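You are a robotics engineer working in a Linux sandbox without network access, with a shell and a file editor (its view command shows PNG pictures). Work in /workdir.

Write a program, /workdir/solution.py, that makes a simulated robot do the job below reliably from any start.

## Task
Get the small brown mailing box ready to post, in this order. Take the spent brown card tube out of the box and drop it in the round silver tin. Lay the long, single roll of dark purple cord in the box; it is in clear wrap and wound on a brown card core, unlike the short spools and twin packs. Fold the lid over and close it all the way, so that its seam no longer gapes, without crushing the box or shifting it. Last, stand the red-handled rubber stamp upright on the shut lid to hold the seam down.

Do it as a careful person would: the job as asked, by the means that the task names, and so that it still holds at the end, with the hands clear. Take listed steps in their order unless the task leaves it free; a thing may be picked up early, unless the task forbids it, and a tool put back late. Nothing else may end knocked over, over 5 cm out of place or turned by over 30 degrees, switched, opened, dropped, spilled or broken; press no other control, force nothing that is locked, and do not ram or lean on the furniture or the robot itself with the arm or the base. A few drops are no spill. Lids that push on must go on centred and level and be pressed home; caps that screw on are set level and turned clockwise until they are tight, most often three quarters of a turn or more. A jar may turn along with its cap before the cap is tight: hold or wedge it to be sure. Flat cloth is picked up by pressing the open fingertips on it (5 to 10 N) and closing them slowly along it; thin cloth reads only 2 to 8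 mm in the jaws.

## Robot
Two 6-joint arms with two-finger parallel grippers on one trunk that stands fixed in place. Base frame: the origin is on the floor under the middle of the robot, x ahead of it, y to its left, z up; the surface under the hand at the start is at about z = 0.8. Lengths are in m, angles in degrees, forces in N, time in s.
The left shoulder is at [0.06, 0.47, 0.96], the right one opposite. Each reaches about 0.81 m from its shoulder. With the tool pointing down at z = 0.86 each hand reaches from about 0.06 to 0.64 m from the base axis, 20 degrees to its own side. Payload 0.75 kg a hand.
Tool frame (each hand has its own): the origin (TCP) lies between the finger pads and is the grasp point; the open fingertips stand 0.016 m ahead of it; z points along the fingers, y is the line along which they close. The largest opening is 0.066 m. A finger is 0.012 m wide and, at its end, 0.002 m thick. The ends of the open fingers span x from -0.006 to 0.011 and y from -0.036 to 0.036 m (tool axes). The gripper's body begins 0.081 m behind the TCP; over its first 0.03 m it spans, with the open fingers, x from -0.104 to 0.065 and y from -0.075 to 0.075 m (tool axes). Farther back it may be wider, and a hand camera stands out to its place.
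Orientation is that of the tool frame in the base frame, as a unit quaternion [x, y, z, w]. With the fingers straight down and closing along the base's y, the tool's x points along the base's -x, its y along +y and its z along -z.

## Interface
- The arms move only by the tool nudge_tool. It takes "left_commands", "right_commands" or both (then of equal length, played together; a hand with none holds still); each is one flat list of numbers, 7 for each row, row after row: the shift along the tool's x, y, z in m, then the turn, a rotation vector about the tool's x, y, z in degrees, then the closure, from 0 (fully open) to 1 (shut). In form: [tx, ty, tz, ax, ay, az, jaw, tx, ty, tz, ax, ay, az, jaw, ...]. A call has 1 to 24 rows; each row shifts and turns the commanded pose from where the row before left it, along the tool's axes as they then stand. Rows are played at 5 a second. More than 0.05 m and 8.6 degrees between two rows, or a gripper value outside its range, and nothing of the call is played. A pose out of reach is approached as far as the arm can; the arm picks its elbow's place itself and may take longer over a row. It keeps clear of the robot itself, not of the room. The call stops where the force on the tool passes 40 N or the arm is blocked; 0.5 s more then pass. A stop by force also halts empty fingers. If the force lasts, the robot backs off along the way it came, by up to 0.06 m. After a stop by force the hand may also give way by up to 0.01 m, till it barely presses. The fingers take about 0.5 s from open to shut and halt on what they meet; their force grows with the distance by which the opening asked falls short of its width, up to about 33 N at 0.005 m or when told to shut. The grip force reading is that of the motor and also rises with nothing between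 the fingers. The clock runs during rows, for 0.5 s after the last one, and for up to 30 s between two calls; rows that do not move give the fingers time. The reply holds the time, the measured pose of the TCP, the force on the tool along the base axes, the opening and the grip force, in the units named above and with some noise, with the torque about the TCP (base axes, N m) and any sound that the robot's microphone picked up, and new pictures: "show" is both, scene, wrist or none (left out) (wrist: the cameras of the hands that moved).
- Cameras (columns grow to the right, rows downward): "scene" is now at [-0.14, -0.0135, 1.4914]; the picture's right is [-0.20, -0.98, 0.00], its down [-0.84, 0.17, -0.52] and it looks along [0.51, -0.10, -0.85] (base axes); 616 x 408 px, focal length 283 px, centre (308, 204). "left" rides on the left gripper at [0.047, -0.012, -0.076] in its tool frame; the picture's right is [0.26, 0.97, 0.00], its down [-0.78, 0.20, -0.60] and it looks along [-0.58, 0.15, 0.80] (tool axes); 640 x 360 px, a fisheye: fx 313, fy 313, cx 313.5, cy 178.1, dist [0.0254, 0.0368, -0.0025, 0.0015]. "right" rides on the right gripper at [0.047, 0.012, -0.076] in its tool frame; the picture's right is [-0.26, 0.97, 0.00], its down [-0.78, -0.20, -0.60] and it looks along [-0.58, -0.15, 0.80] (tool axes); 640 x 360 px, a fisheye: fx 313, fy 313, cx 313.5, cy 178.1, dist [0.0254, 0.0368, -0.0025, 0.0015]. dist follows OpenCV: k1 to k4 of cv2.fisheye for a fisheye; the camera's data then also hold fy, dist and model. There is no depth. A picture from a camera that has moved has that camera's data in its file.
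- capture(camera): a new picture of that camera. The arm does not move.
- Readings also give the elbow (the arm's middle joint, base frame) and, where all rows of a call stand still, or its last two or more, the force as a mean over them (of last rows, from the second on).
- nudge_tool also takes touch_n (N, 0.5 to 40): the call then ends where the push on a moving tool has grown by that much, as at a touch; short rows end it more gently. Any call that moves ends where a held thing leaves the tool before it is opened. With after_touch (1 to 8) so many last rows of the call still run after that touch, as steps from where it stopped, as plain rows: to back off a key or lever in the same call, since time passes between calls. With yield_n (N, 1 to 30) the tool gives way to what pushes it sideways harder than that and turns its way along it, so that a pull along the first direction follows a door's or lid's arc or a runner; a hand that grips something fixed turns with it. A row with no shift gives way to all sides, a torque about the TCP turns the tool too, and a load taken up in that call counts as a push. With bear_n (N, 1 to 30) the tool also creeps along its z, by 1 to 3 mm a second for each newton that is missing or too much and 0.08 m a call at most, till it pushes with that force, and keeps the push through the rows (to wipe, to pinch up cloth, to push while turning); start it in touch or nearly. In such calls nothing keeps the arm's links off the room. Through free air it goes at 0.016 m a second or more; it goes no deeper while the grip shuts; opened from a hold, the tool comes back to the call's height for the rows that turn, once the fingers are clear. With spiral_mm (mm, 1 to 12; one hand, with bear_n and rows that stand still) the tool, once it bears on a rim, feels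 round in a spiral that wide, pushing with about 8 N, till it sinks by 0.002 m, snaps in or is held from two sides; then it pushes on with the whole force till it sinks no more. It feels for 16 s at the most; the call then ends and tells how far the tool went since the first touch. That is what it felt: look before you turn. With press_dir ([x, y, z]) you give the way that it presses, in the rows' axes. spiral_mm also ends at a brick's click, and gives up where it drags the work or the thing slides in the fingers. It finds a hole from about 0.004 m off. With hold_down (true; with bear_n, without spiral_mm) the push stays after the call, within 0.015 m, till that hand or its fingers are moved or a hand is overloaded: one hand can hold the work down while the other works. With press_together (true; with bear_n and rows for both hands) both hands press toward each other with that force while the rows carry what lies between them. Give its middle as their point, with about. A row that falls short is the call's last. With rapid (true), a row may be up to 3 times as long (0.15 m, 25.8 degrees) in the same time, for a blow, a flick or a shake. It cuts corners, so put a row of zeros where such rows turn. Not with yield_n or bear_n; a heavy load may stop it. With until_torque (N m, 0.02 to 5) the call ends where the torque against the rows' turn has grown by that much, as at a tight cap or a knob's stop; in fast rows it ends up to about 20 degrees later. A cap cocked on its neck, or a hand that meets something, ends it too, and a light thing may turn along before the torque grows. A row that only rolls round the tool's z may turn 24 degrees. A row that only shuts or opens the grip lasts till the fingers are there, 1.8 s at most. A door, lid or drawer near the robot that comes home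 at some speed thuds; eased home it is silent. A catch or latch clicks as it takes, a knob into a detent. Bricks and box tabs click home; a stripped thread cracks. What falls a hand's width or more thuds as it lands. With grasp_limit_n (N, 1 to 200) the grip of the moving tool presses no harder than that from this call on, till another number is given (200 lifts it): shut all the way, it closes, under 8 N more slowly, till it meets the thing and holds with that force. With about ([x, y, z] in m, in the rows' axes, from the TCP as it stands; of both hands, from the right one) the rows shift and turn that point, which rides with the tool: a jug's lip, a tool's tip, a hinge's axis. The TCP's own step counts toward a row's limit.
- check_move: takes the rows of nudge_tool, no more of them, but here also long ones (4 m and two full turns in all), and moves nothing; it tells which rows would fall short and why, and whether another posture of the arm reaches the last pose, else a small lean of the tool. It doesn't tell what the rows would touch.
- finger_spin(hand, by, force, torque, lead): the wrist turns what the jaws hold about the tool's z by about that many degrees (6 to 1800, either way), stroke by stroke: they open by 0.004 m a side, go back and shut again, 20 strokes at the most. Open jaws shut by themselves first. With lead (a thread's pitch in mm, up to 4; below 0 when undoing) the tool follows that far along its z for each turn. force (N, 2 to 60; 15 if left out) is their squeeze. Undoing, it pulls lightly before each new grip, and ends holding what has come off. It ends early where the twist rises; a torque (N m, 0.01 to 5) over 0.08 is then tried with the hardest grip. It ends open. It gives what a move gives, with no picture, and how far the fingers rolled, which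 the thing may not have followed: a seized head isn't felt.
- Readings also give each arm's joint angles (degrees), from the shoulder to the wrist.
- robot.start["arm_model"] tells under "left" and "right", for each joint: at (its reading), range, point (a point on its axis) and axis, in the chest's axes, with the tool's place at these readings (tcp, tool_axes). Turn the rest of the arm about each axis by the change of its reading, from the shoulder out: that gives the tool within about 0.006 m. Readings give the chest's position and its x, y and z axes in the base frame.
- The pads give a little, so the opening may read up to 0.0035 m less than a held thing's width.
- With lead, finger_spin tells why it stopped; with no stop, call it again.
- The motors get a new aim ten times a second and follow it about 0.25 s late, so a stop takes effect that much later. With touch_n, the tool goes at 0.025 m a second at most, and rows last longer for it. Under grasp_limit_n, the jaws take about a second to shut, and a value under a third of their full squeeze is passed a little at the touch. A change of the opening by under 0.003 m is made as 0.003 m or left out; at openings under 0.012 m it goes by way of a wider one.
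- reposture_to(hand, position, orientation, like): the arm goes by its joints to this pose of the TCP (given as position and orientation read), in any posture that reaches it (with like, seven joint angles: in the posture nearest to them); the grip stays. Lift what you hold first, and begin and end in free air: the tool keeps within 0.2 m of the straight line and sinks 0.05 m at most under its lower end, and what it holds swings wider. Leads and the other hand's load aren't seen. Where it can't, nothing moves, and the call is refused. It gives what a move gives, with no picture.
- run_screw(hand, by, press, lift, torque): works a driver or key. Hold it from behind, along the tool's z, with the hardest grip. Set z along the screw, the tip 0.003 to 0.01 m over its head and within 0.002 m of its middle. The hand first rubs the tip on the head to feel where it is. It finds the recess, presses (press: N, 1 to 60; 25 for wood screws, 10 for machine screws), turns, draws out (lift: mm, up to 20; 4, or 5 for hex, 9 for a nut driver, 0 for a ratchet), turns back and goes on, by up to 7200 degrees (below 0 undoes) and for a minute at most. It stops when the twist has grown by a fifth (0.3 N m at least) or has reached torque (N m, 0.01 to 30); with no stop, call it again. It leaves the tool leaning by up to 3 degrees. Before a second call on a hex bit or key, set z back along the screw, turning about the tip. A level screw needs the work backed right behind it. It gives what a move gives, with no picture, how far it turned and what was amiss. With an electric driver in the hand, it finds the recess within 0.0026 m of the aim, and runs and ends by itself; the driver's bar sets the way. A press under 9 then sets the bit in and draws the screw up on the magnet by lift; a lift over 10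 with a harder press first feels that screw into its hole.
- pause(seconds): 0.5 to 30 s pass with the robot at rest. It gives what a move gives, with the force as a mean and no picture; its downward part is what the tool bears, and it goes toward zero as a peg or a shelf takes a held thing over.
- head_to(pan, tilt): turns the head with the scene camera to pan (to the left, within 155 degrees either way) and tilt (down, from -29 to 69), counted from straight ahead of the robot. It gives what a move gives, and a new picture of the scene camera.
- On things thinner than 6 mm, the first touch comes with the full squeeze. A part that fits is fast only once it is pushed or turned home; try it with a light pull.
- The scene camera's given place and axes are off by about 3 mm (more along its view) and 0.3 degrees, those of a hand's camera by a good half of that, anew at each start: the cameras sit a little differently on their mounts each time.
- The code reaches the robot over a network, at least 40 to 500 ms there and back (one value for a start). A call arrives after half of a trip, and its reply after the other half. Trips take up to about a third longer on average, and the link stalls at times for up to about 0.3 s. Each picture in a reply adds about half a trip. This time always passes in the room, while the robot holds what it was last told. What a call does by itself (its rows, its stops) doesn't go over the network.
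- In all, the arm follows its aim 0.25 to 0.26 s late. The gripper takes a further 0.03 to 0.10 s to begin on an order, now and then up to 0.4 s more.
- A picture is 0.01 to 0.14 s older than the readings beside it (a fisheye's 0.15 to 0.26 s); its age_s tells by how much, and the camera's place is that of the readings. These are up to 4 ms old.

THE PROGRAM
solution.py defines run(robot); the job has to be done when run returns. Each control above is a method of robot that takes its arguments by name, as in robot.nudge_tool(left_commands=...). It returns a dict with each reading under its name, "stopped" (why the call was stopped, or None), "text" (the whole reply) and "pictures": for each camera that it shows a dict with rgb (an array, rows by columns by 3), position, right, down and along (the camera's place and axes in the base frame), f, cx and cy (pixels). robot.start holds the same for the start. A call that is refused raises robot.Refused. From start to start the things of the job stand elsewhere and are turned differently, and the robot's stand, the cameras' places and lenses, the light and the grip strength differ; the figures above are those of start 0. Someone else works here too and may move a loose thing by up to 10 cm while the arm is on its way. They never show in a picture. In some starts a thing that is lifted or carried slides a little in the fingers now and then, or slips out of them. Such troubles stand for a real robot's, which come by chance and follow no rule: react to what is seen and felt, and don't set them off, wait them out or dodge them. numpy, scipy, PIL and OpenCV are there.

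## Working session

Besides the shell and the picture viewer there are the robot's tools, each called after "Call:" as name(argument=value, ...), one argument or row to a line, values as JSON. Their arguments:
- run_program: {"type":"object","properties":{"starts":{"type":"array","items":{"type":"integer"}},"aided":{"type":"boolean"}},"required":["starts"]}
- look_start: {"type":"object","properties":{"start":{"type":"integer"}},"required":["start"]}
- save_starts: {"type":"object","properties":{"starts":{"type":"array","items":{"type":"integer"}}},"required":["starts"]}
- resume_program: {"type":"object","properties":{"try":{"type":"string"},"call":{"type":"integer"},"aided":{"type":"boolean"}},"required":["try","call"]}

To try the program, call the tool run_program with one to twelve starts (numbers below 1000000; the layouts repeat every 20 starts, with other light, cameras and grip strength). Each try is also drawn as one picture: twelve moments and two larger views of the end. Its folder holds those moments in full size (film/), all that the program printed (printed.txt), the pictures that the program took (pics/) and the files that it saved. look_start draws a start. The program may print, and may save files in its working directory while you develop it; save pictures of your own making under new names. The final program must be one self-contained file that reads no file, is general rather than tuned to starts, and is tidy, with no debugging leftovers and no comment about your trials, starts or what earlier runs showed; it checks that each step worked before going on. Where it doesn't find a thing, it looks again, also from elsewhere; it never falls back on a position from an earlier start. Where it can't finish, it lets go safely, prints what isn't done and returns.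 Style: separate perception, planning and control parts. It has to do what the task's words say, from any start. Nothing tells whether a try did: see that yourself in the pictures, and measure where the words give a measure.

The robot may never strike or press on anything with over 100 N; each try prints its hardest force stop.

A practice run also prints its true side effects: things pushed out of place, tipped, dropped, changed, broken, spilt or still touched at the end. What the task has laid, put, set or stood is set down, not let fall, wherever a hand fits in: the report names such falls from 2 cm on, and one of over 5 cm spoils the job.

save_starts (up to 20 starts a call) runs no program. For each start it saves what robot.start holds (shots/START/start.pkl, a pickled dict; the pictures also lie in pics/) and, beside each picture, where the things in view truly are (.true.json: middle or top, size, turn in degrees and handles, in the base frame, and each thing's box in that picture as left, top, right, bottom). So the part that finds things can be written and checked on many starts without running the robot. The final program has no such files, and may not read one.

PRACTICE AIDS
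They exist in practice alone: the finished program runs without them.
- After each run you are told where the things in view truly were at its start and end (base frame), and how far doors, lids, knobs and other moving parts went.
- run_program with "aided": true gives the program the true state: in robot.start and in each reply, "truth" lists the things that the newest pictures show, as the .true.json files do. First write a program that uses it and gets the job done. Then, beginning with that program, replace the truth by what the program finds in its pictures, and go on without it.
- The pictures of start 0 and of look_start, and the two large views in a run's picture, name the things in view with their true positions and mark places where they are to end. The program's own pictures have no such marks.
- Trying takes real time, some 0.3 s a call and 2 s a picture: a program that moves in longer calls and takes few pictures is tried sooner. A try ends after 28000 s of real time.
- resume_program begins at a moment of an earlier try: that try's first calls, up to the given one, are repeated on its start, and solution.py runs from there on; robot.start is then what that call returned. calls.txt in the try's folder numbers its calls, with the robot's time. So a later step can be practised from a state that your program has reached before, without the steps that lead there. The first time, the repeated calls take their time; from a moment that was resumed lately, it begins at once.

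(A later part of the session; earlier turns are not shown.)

View /workdir/dev/m.png

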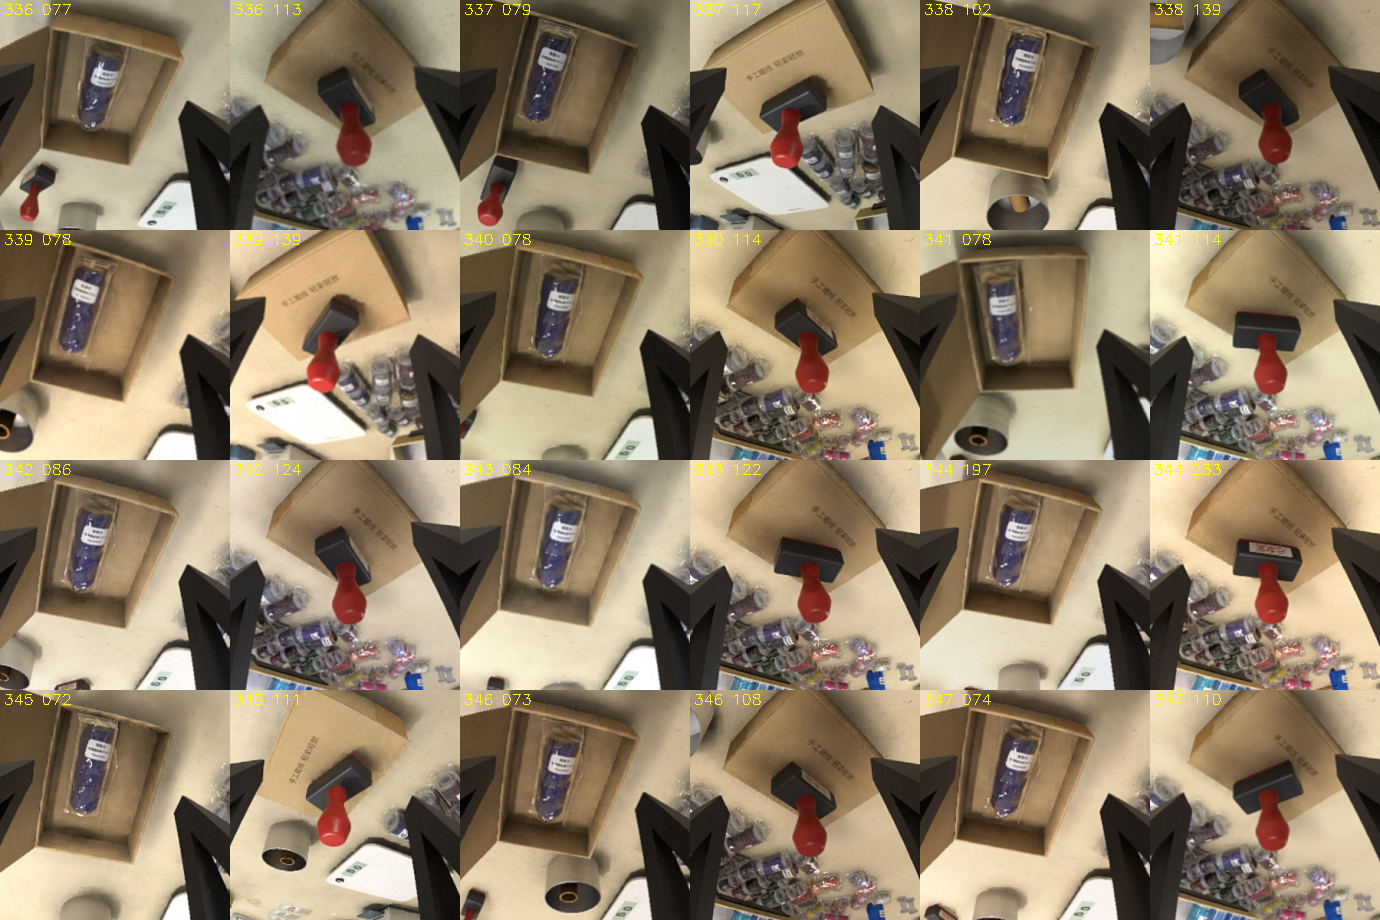

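View /workdir/runs/071_start344/film.png

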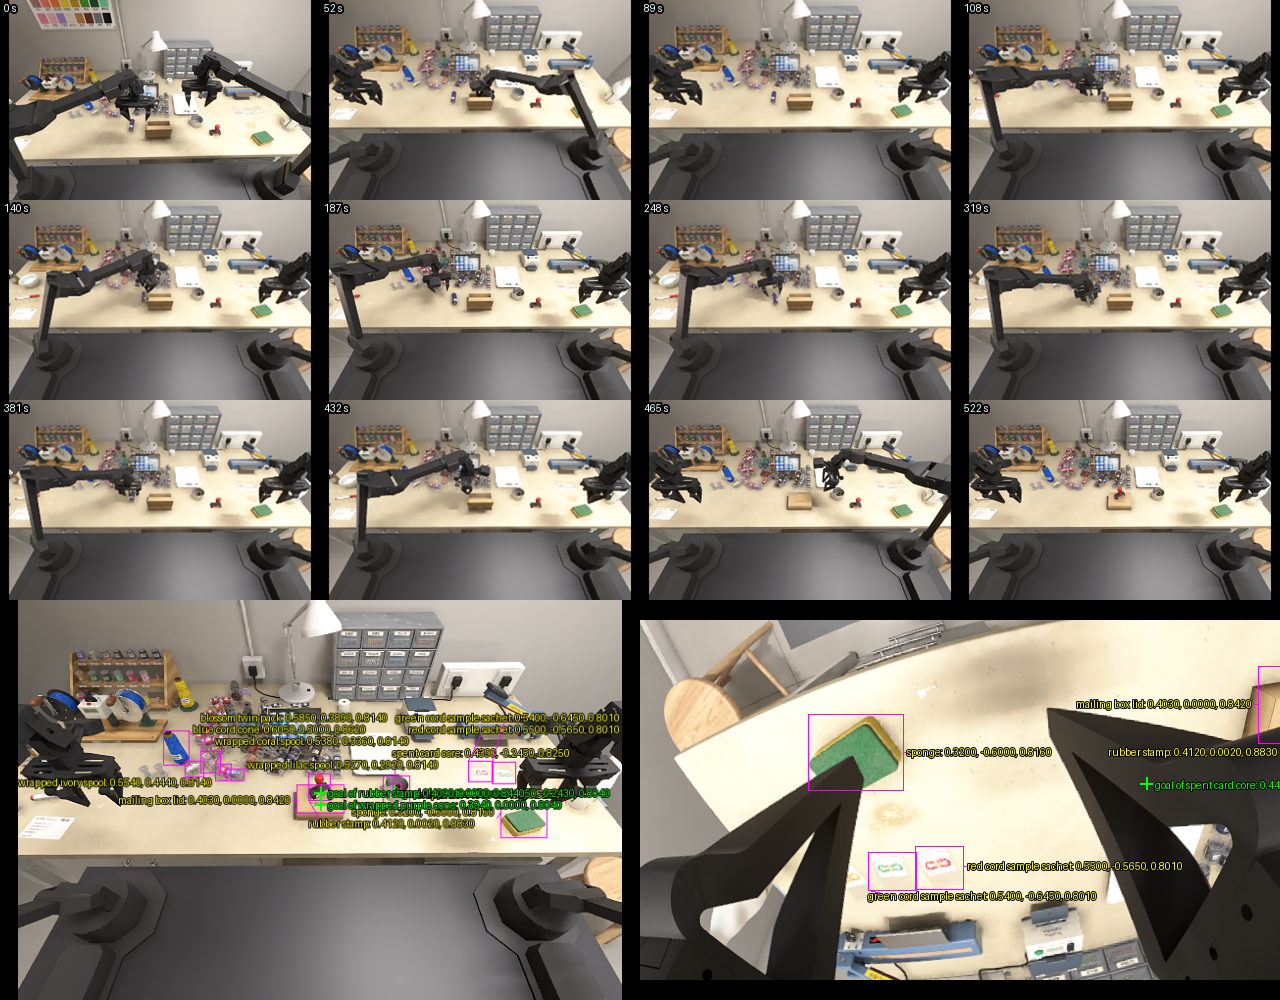

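```bash
cd /workdir; cat src/60_job.py
```

```text
# ======================================================================== the job

# How far the joints' offsets may be off: before any look, after one elsewhere, and after one close by.
UNKNOWN = np.array([1.2, 1.2, 1.5, 2.0, 2.0, 3.0])
ROUGH = np.array([0.4, 0.4, 0.4, 1.0, 1.0, 1.0])
FINE = np.array([0.15, 0.15, 0.15, 0.3, 0.3, 0.3])
SEEN = 0.5            # the least rating of a sighting that is believed
SURE = 0.65           # and of one that says that the box or the tin has moved
SHUT = 2.2            # the most that the lid's angle may measure when it is shut
DANGLING = TABLE + 0.14      # at this height of the hand, a load clears the walls however it hangs


class Unfinished(Exception):
    """The job can't go on."""


def in_tin(bench):
    spot = np.r_[bench[Tin].state[:2], TABLE + Tin.FLOOR]
    return Goal(spot, None, np.outer([0.005, 0.011, 0.017, 0.035], UP), TABLE + Tin.HEIGHT, Tin)


def in_box(bench):
    """The hand goes in and out at a slant, to get under the flap of the open lid."""
    position, (ahead, across, _) = bench[Box].pose()[0], bench[Box].pose()[1].T
    return Goal(position + (Box.FLOOR + 0.002) * UP, np.outer([1, -1], across),
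                np.outer(np.arange(-0.012, 0.007, 0.002), ahead), TABLE + Box.HEIGHT, Box, UP + 0.3 * ahead)


def on_lid(bench):
    spot = placed(bench[Box].opened(0).lid(), [0.069, 0, 0.001])
    return Goal(spot, UP[None], np.zeros((1, 3)), spot[2], Box)


def arrived(bench, thing, goal):
    """Whether the thing rests, pointing as it should, in or on the goal's landmark."""
    corners, axis = np.concatenate(thing.corners()), thing.pose()[1][:, 2]
    if goal.rim > goal.spot[2]:
        return bench[goal.landmark].inset(corners).min() > -0.006 and corners[:, 2].max() < goal.rim + 0.003
    return np.linalg.norm((thing.middle() - goal.spot)[:2]) < 0.02 and (goal.ways @ axis).max() > 0.98


class Job:
    def __init__(self, robot):
        self.robot, self.bench, self.calibrations = robot, Bench(), {}
        self.arms = [Arm(robot, side) for side in ("left", "right")]
        self.steps = [("drop the card tube in the tin", lambda: self.deliver(Tube, in_tin)),
                      ("lay the roll of cord in the box", lambda: self.deliver(Roll, in_box)),
                      ("close the lid", self.shut_lid),
                      ("stand the stamp on the lid", lambda: self.deliver(Stamp, on_lid))]

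    # ---------------------------------------------------------------- getting about

    def travel(self, arm, goal):
        """Go round the things to the pose. The roll goes in short legs, and no further once it is twisted."""
        for other in self.arms:
            if other is not arm and goal is not arm.home:
                self.park(other)
        points, room = hand_points(arm.width(), arm.load), Room(self.bench.blocks(type(arm.load)) + Bench.STOCK)
        for _ in range(3):
            way = route(arm.kinematics, arm.pose(), goal, points, room, 0.015 if arm.load else 0.03)
            leg = 4 if isinstance(arm.load, Roll) else len(way)
            if all(arm.twisted() or arm.follow(way[first:first + leg]) for first in range(0, len(way), leg)):
                return
        raise Unfinished(f"the {arm.side} arm is blocked")

    def park(self, arm):
        if arm.distance(arm.home) > 0.06:
            self.travel(arm, arm.home)

    def nearest_arm(self, point):
        """The arm that holds something or else the one nearest to the point, and easy axes for its tool there."""
        arm = min(self.arms, key=lambda arm: (not arm.load, np.linalg.norm(point - arm.kinematics.shoulder)))
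        return arm, attitude(bearing(point - arm.kinematics.shoulder), 15)

    # ---------------------------------------------------------------- looking

    def look_at(self, arm, point, tool, distance, spread):
        pose = viewpoint(arm, self.bench, point, tool, distance)
        if pose:
            self.travel(arm, pose)
            if not arm.load:
                arm.grip(arm.OPEN)
        return self.look(arm, spread)

    def look(self, arm, spread):
        """The hand's view; it also shows where the hand's load is now."""
        view = arm.look(spread)
        if arm.load:
            sighting = find_in_hand(view, arm.load)
            if sighting.rating > 0.35:
                arm.load = sighting.thing
            self.bench[type(arm.load)] = arm.placed_load()
        return view

    def overview(self, pan=0, tilt=52):
        return View(self.robot.head_to(pan=pan, tilt=tilt)["pictures"]["scene"])

    def further_views(self, near, small):
        """Views from the head, unless the thing is small, and from the hands over all of the bench."""
        for pan, tilt in () if small else ((0, 52), (25, 42), (-25, 42)):
            for arm in self.arms:
                self.park(arm)
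            yield self.overview(pan, tilt)
        spots = [near, *cuboid((0.28, 0.44), np.arange(-0.4, 0.41, 0.16), [TABLE + 0.02])]
        for spot in sorted(spots, key=lambda spot: np.linalg.norm(spot - near)):
            arm, tool = self.nearest_arm(spot)
            if not arm.load:
                yield self.look_at(arm, spot, attitude(heading(tool), -10), 0.28, FINE)

    def search(self, kind):
        """Put the thing on the bench wherever it seems to be, and yield each time, till no view is left."""
        near = self.bench[kind].middle() if kind in self.bench else np.r_[WORK_AREA.mean(0), TABLE]
        for view in self.further_views(near, kind is Tube):
            sighting = find(view, self.bench, kind, near, 1.0)
            if sighting.rating > SEEN:
                self.bench[kind] = sighting.thing
                yield
        raise Unfinished(f"the {kind.NAME} is nowhere to be seen")

    def survey(self):
        for arm in self.arms:
            self.park(arm)
        view, middle = self.overview(), np.r_[WORK_AREA.mean(0), TABLE]
        for kind in (Box, Tin, Stamp, Roll):
            sighting = find(view, self.bench, kind, middle, 1.0)
            if sighting.rating > SEEN:
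                self.bench[kind] = sighting.thing
            else:
                next(self.search(kind))
        self.bench[Tube] = Tube(placed(self.bench[Box].pose(), UP * (Box.FLOOR + Tube.LENGTH / 2)))

    def has_moved(self, kind):
        """Whether the head's camera finds the box or the tin in a new place; if so, the bench is updated."""
        before = self.bench[kind]
        sighting = find(self.overview(), self.bench, kind, before.middle(), 0.03)
        shifted = np.linalg.norm(sighting.thing.corners()[0] - before.corners()[0], axis=1).max() > 0.006
        if sighting.rating < (SURE if shifted else SEEN):      # an arm may be in the way
            next(self.search(kind))
        elif shifted:
            self.bench[kind] = before.at(*sighting.thing.pose())
        return self.bench[kind] is not before

    def calibrate(self, arm):
        """Look at the box from the hand and from the head, which gives the arm's offsets and the lid's angle."""
        hints = self.search(Box)
        for _ in range(6):
            point, across = self.bench[Box].middle() + 0.015 * UP, self.bench[Box].pose()[1][:, 1] * -arm.home[0][1]
            view = self.look_at(arm, point, attitude(bearing(across), 20), 0.28, UNKNOWN)
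            if self.has_moved(Box) and np.linalg.norm((self.bench[Box].middle() - point)[:2]) > 0.02:
                continue
            sighting = align(view, self.bench, Box, 0.03, (-8, -4, 0, 4, 8))
            if sighting.rating > SEEN:
                self.bench[Box] = self.bench[Box].opened(sighting.thing.angle)
                arm.offsets = self.calibrations[arm] = sighting.error
                return
            next(hints)
        raise Unfinished("the mailing box can't be made out")

    def still_there(self, arm, view, kind, tolerance):
        """Whether the hand's view shows the thing about where it was; if so, it corrects the arm's offsets."""
        sighting = align(view, self.bench, kind, 0.015)
        there = sighting.rating > SEEN and np.linalg.norm(view.tool(sighting.error)[0] - view.tool()[0]) < tolerance
        if there:
            arm.offsets = view.error = sighting.error
        return there

    def in_place(self, arm, view, kind):
        """Whether the box or the tin is where it was, as the hand's view or else the head shows it."""
        if not self.still_there(arm, view, kind, 0.012):
            if self.has_moved(kind):
                return False
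            self.still_there(arm, view, kind, 0.02)
        return True

    def inspect(self, arm, kind, tool):
        """Find a portable thing from close by; if it is far from where it was, look at it there once more."""
        hints, followed = self.search(kind), False
        while True:
            if arm not in self.calibrations:
                self.calibrate(arm)
            arm.offsets = self.calibrations[arm]
            point = self.bench[kind].middle()
            holder = self.bench.holder(point)
            target = (point + self.bench[holder or kind].middle()) / 2
            view = self.look_at(arm, target, attitude(heading(tool), kind.LEAN), 0.23 if holder is Box else 0.19, ROUGH)
            if holder:
                self.in_place(arm, view, holder)
            view.spread = FINE / 3
            sighting = find(view, self.bench, kind, point, 0.13)
            if sighting.rating > SEEN:
                self.bench[kind] = read_label(view, sighting.thing) if kind is Roll else sighting.thing
                if followed or np.linalg.norm(sighting.thing.middle() - point) < 0.05:
                    return
                followed = True
            else:
                next(hints)
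                arm, tool = self.nearest_arm(self.bench[kind].middle())

    # ---------------------------------------------------------------- handling

    def hover(self, arm, kind, pose, opening, tolerance):
        """Go short of the pose and look at the thing from there; returns whether it is still in its place."""
        if arm not in self.calibrations:
            self.calibrate(arm)
        arm.offsets = self.calibrations[arm]
        arm.grip(opening)
        self.travel(arm, backed(pose, HOVER))
        arm.settle(backed(pose, HOVER), 0.004)
        return self.still_there(arm, self.look(arm, ROUGH), kind, tolerance)

    def pick(self, arm, kind, grasp, misses):
        """Take the thing; returns whether the fingers got it. After two misses it needn't show in the last look."""
        thing = self.bench[kind]
        if not self.hover(arm, kind, grasp, self.bench.opening(thing), 0.008 + 0.003 * misses) and misses < 2:
            return False
        if self.close_in(arm, grasp, thing):
            arm.grip(0, thing.SQUEEZE)
            if arm.holds(thing):
                arm.load, arm.taken_at = in_hand(arm.pose(), thing), arm.width()
                arm.rise(0.025)
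                arm.offsets = self.calibrations[arm]
                return True
            arm.grip(self.bench.opening(thing))
        arm.go(backed(grasp, HOVER))
        return False

    def nudge(self, kind):
        """Push the thing into the open with a fingertip; returns whether a hand could get there."""
        plan = plan_nudge(self.arms, self.bench, self.bench[kind])
        if not plan:
            return False
        arm, pose, shift = plan
        self.hover(arm, kind, pose, 0, 0.01)
        if arm.settle(backed(pose, 0.022)) and arm.go(moved(pose, 0.008 * UP), 0.004, free=False):
            arm.bear_down(0.002, 2)
            arm.push(shift + max(pose[0][2] - arm.pose()[0][2], 0) * UP)
        arm.rise(HOVER, -pose[1][:, 2])
        self.bench[kind] = self.bench[kind].at(*moved(self.bench[kind].pose(), shift / 2))
        return True

    def tip_over(self, arm):
        """Set the roll down in the open, and brush the fin of its wrap down with the tip of an open finger."""
        if not self.put_aside(arm):
            return
        arm.grip(arm.OPEN)
        room, points, tool = Room(self.bench.blocks(Roll) + Bench.STOCK), hand_points(arm.OPEN), arm.pose()[1]
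        tool = swing(tool[:, 1], unit(tool[:, 1] * [1, 1, 0])) @ tool
        start = np.r_[arm.pose()[0][:2], TABLE + 2.3 * Roll.RADIUS - lowest_tip(tool, arm.OPEN)], tool
        stroke = max(np.outer([0.08, -0.08], tool[:, 1]),
                     key=lambda stroke: room.clearance(moved(start, stroke), points) - 0.01 * stroke[0])
        if room.clearance(moved(start, stroke), points) > 0.005 and arm.go(start) and arm.settle(start):
            arm.push(stroke)
        arm.rise(HOVER)
        self.bench[Roll] = self.bench[Roll].at(*moved(self.bench[Roll].pose(), stroke / 2))

    def close_in(self, arm, grasp, thing):
        """Bring the open fingers to the grasp; where that is low over the floor, they go down to touch it."""
        if not arm.settle(backed(grasp, HOVER / 2 + 0.005)):
            return False
        floor = float(self.bench.floor(thing.middle(), type(thing)))
        low = grasp[0][2] + lowest_tip(grasp[1], arm.width()) < floor + 0.012
        if low and (floor == TABLE or isinstance(thing, Roll)):
            return arm.go(moved(grasp, 0.008 * UP)) and arm.feel_floor(floor)
        return arm.settle(grasp)

    def put(self, arm, goal_on, tool):
        """Set the load down at the goal and let go of it; returns whether that could be done."""
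        kind = type(arm.load)
        for _ in range(5):
            goal, room = goal_on(self.bench), Room(self.bench.blocks(kind))
            _, release = plan_release(arm, room, arm.load, goal, arm.span(), tool)
            if not release:
                return False
            if kind is Roll:
                self.turn_load(arm, room, release[1])
            self.travel(arm, over_rim(release, arm.load, goal))
            if arm.twisted():
                return False
            view, tool = self.look(arm, ROUGH), release[1]
            if goal.landmark and not self.in_place(arm, view, goal.landmark):
                continue
            _, release = plan_release(arm, room, arm.load, goal, arm.span(), tool)
            if release and degrees_between(tool, release[1]) < 12 and self.lower(arm, release, goal):
                self.leave(arm, goal.rim - goal.spot[2] + 0.04, goal.exit)
                return True
        return False

    def leave(self, arm, height, way):
        """Let go of the load, and take the hand away from it."""
        self.bench[type(arm.load)] = arm.placed_load()
        arm.let_go()
        arm.rise(height, way)

    def set_down(self, arm):
        """Set the load down on whatever is right under it."""
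        point = arm.placed_load().middle()
        for depth in np.arange(point[2] - self.bench.floor(point, type(arm.load)), 0, -0.06):
            arm.bear_down(depth, 3)
        self.leave(arm, HOVER, -arm.pose()[1][:, 2])

    def turn_load(self, arm, room, tool):
        """Turn a long load on the spot if there is room, so that it passes over the box's wall end on."""
        turned = arm.pose()[0], tool
        if (degrees_between(arm.pose()[1], tool) > 30 and arm.kinematics.strain(turned) < 12
                and not room.risk([turned], hand_points(arm.width(), arm.load), 0.015)):
            self.travel(arm, turned)

    def lower(self, arm, release, goal):
        """Bring the load down to the release; if it meets something on the way, go back up."""
        hover = over_rim(release, arm.load, goal)
        done = arm.settle(hover, 0.005) and arm.settle(moved(hover, -0.012 * goal.exit))
        if goal.rim > goal.spot[2]:
            done = done and arm.go(release, 0.005, free=False)
        elif done:
            arm.bear_down(arm.pose()[0][2] - release[0][2] + 0.008, 3)
        if done and (arm.pose()[0][2] - release[0][2] < 0.015 or not goal.landmark):
            return True
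        arm.go(hover)
        return False

    def put_aside(self, arm):
        """Set the load down on a bare spot of the bench; returns False if that had to be done by feel alone."""
        thing = arm.placed_load()
        ways = np.array([sign * axes[:, 2] for _, axes in thing.STANCES for sign in (1, -1)])
        tilts = abs(ways[:, 2] - thing.axes[2, 2])
        spots = free_spots(self.bench, type(thing), thing.middle())
        for spot in spots:
            if self.put(arm, lambda bench: on_bench(spot, ways[tilts < tilts.min() + 0.01]), arm.pose()[1]):
                return True
        if spots and self.bench.holder(arm.pose()[0]):
            for spot in (arm.pose()[0], spots[0]):
                arm.go((np.r_[spot[:2], DANGLING], arm.pose()[1]), 0.015)
        self.set_down(arm)
        return False

    def note_slip(self, arm):
        """Expect the load on whatever is under the hand, and take the hand away; returns how far the load fell."""
        kind, point = type(arm.load), arm.placed_load().middle()
        height, axes = kind.STANCES[0]
        self.bench[kind], arm.load = kind(np.r_[point[:2], self.bench.floor(point, kind) + height], axes), None
        arm.rise(0.05)
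        return point[2] - self.bench[kind].middle()[2]

    # ---------------------------------------------------------------- the steps

    def deliver(self, kind, goal_on):
        """Bring a thing to its goal, from wherever it is or gets to, till a look shows it set down there."""
        room = Room(self.bench.blocks(kind))
        holds = plan_holds(self.arms, self.bench, room, self.bench[kind])
        plan = plan_transfer(holds, room, self.bench[kind], goal_on(self.bench))
        arm, tool = (plan.arm, plan.grasp[1]) if plan.arm else self.nearest_arm(self.bench[kind].middle())
        misses, fallen, upside_down = 0, False, False
        for tries in range(16):
            if tries and not arrived(self.bench, self.bench[kind], goal_on(self.bench)):
                for container in (Box, Tin):
                    self.has_moved(container)
            self.inspect(arm, kind, tool)
            thing, goal = self.bench[kind], goal_on(self.bench)
            there = arrived(self.bench, thing, goal)
            if there and (not fallen and (thing.flat or upside_down) or tries > 9):
                return
            plan = (plan_lift if there else plan_move)(self.arms, self.bench, thing, goal)
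            if not plan.arm or misses > 2:
                if not self.nudge(kind) and not there:
                    break
                misses, upside_down = 0, False
                continue
            arm, tool = plan.arm, plan.grasp[1]
            try:
                if not self.pick(arm, kind, plan.grasp, misses):
                    misses += 1
                    continue
                upside_down = not thing.flat and arm.taken_at > Roll.ON_EDGE
                misses, fallen, tool = 0, False, plan.release[1]
                if not (thing.flat or upside_down):
                    self.tip_over(arm)
                elif there:
                    self.set_down(arm)
                elif not self.put(arm, goal_on if plan.goal is goal else lambda bench: plan.goal, tool):
                    self.put_aside(arm)
            except Slipped:
                fallen, upside_down = self.note_slip(arm) > 0.035 and kind is not Tube, False
        raise Unfinished(f"the {kind.NAME} would not get to its place")

    def shut_lid(self):
        """Fold the lid over with a fingertip and press it home, till a look shows it shut."""
        for force in (4, 6, 8):
            arm, stroke = plan_fold(self.arms, self.bench)
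            if not arm:
                raise Unfinished("no hand can get at the lid")
            arm.grip(0, 5)
            self.travel(arm, stroke[0])
            if arm.follow(stroke, free=False):
                arm.bear_down(0.006, force)
            self.bench[Box] = self.bench[Box].opened(0)
            arm.rise(0.04)
            self.calibrate(arm)
            from_head = find(self.overview(), self.bench, Box, self.bench[Box].middle(), 0.01).thing
            if (self.bench[Box].angle + from_head.angle) / 2 < SHUT:
                return
        raise Unfinished("the lid would not shut")

    def do(self):
        self.survey()
        while self.steps:
            self.steps[0][1]()
            self.steps.pop(0)

    def withdraw(self):
        """Leave both hands empty and clear of the things."""
        for arm in self.arms:
            try:
                if arm.load:
                    self.put_aside(arm)
            except Slipped:
                self.note_slip(arm)
            except Unfinished:
                self.set_down(arm)
        for arm in self.arms:
            self.park(arm)


def run(robot):
    job = Job(robot)
    for stage in (job.do, job.withdraw):
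        try:
            stage()
        except (Unfinished, Slipped, robot.Refused) as trouble:
            print(f"Stopped: {trouble}.")
    print("Not done: " + "; ".join(name for name, _ in job.steps) + "." if job.steps else "The box is ready to post.")
```

```bash
cd /workdir/dev; cat mq.py; ls ../runs/071_start344/pics/*.png | xargs -n1 basename | tr '\n' ' '; echo; cat ../src/50_control.py
```

```text
import sys,cv2,numpy as np,glob
d=sys.argv[1]; ims=[]
for n in sys.argv[2:]:
    p=glob.glob(f'/workdir/runs/{d}/pics/{int(n):03d}_*.png')[0]
    im=cv2.resize(cv2.imread(p)[:,120:520],(350,315),interpolation=cv2.INTER_AREA); cv2.putText(im,p[-14:],(3,14),0,0.5,(0,0,255),1); ims.append(im)
while len(ims)%4: ims.append(ims[0]*0)
cv2.imwrite('/workdir/dev/m.png',np.vstack([np.hstack(ims[i:i+4]) for i in range(0,len(ims),4)]))
000_left.png 000_right.png 000_scene.png 004_scene.png 007_right.png 008_scene.png 010_right.png 014_right.png 022_right.png 028_scene.png 029_scene.png 032_right.png 037_left.png 039_scene.png 042_left.png 045_left.png 046_scene.png 047_scene.png 049_left.png 052_scene.png 055_left.png 060_left.png 070_left.png 084_scene.png 085_scene.png 087_left.png 090_left.png 104_scene.png 105_scene.png 108_left.png 111_left.png 118_left.png 132_scene.png 133_scene.png 135_left.png 137_left.png 149_scene.png 150_scene.png 153_left.png 156_left.png 165_scene.png 166_scene.png 169_left.png 171_left.png 189_left.png 190_scene.png 197_left.png 209_right.png 210_scene.png 211_scene.png 213_right.png 215_right.png 224_right.png 233_right.png 
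# ======================================================================== control


class Slipped(Exception):
    """The load has left the fingers."""


class Arm:
    """One arm, moved by the true pose of its tool; load is what it holds, in the tool frame.

    Each joint has to be led by its PLAY in the way that it moves; sag is what it falls short by
    beyond that, and offsets are what the pictures show its reading to be off by.
    """

    PLAY = np.array([0.15, 0.4, 0.48, 0.22, 0.25, 0.2])
    OPEN = 0.066

    def __init__(self, robot, side):
        self.robot, self.side, self.reply = robot, side, robot.start
        self.load, self.taken_at = None, 0.0      # and the opening at which the fingers met it
        self.kinematics = Kinematics(robot.start, side)
        self.offsets, self.sag, self.way = np.zeros(6), np.zeros(6), np.zeros(6)
        self.aim = self.kinematics.joints(self.reading())
        self.jaw = float(np.clip(1 - self.width() / self.OPEN, 0, 1))
        self.home = np.array([0.22, np.copysign(0.45, self.kinematics.shoulder[1]), 1.05]), attitude(0)

    def width(self):
        return self.reply[f"{self.side}_width"]

    def reading(self):
        return (np.array(self.reply[f"{self.side}_position"]),
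                Rotation.from_quat(self.reply[f"{self.side}_orientation"]).as_matrix())

    def joints(self):
        return self.kinematics.joints(self.reading()) + self.offsets

    def pose(self):
        return self.kinematics.pose(self.joints())

    def placed_load(self):
        """The load in the base frame."""
        return self.load.at(*chained(self.pose(), self.load.pose()))

    def holds(self, thing):
        return thing.WIDTHS[0] < self.width() < thing.WIDTHS[1]

    def twisted(self):
        """Whether a roll that was taken lying flat has turned in the fingers, so that its pose is unknown."""
        least = max(self.taken_at - 0.0025, Roll.ON_EDGE)
        return isinstance(self.load, Roll) and self.load.flat and self.width() < least

    def lead(self, pose):
        """How far the aim has to be ahead of the joints; the shoulder's load and friction grow with the reach."""
        reach = np.linalg.norm((backed(pose, self.kinematics.hand)[0] - self.kinematics.shoulder)[:2])
        return self.sag + self.PLAY * self.way + np.eye(6)[1] * (0.9 - reach * (3.2 - 1.6 * self.way[1]))

    def sinking_way(self):
        """The way in which each joint moves as the tool sinks."""
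        return np.clip((self.kinematics.joints(moved(self.pose(), -0.005 * UP)) - self.joints()) / 0.15, -1, 1)

    def play(self, rows, **options):
        """Play one call; returns whether it ran to its end."""
        commands = {f"{self.side}_commands": np.ravel([[*row, self.jaw] for row in rows]).astype(float).tolist()}
        width = self.width()
        self.reply = self.robot.nudge_tool(**commands, **{"show": "none", **options})
        stopped = self.reply["stopped"]
        if stopped or "bear_n" in options:      # the robot has shifted the aim itself
            self.aim, self.sag = self.kinematics.joints(self.reading()), np.zeros(6)
        if "bear_n" in options and not stopped:
            self.way = self.sinking_way()
            self.aim = self.aim + self.lead(self.pose())
        if self.load and (stopped or self.width() < width - 0.001):      # the load may still be sliding
            self.reply = self.robot.pause(seconds=1.0)
        if self.load and not self.holds(self.load):
            raise Slipped
        return not stopped

    def wait(self, rows=1, **options):
        return self.play(np.zeros((rows, 6)), **options)

    def follow(self, poses, free=True):
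        """Go through the poses, a row each; returns whether nothing stopped it.

        At the end of a move through free air the arm learns its sag.
        """
        joints, aim, rows = self.joints(), self.kinematics.pose(self.aim), []
        for pose in poses:
            goal = self.kinematics.joints(pose)
            self.way = np.clip(self.way + (goal - joints) / 0.15, -1, 1)
            joints, self.aim = goal, goal - self.offsets + self.lead(pose)
            for position, axes in between(aim, self.kinematics.pose(self.aim), 0.049, 8.4):
                rows.append([*(position - aim[0]) @ aim[1], *rotation_vector(aim[1].T @ axes)])
                aim = position, axes
        if not all(self.play(rows[first:first + 24]) for first in range(0, len(rows), 24)):
            return False
        if free:
            self.sag = np.clip(self.sag + 0.7 * (joints - self.joints()), -2, 2)
        return True

    def go(self, pose, step=0.008, free=True):
        return self.follow(between(self.pose(), pose, step, 4), free)

    def distance(self, pose):
        return np.linalg.norm(self.pose()[0] - pose[0])

    def settle(self, pose, tolerance=0.002):
        """Go to the pose, and make up for what the soft joints fall short by; give up if something is in the way."""
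        sag = self.sag
        for _ in range(3):
            if self.distance(pose) < tolerance:
                break
            if not self.go(pose, 0.006) or self.distance(pose) > 0.009:
                self.sag = sag
                return False
        return True

    def feel_floor(self, floor):
        """Sink till a fingertip touches the floor, and correct the offsets by that; returns whether it did."""
        def gap():
            return self.pose()[0][2] + lowest_tip(self.pose()[1], self.width()) - floor

        self.bear_down(gap() + 0.012, 3)
        if gap() > 0.011:
            return False
        self.offsets = self.offsets + self.kinematics.joints(moved(self.pose(), -gap() * UP)) - self.joints()
        return True

    def rise(self, height, way=UP):
        return self.follow(self.kinematics.sweep(self.pose(), moved(self.pose(), height * way), 0.008))

    def bear_down(self, depth, force):
        """Take up the shoulder's play, sink by feel by little more than the depth, and press with the force."""
        if self.way[1] < self.sinking_way()[1] - 0.2:
            self.way = self.sinking_way()
            self.follow([self.pose()], free=False)
        self.wait(min(int(depth / 0.0032) + 4, 24), bear_n=force, press_dir=(-self.pose()[1][2]).tolist())

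    def push(self, shift):
        """Move slowly by the shift, with a fingertip against something."""
        self.go(moved(self.pose(), shift), 0.003, free=False)

    def grip(self, width, force=15.0):
        jaw = float(np.clip(1 - width / self.OPEN, 0, 1))
        if jaw != self.jaw:
            self.jaw = jaw
            self.wait(2, grasp_limit_n=force)

    def span(self):
        """How wide the load may be between the fingers once it rests."""
        return max(self.width(), self.load.WIDTH)

    def let_go(self):
        width, self.load = self.span() + self.load.SLACK, None
        self.grip(width)

    def look(self, spread):
        """The view of the hand's camera, in which the joints' offsets may be off by the spread."""
        self.wait(show="wrist")
        picture = self.reply["pictures"][self.side]
        view = HandView(picture, self.kinematics, self.reading(), self.offsets, self.width())
        view.spread = spread
        return view
```

```bash
cd /workdir/dev; python3 mq.py 071_start344 42 45 49 55 60 70 87 90 108 111 118 135 137 153 156 169 171 189 197
```

```text
(no output)
```

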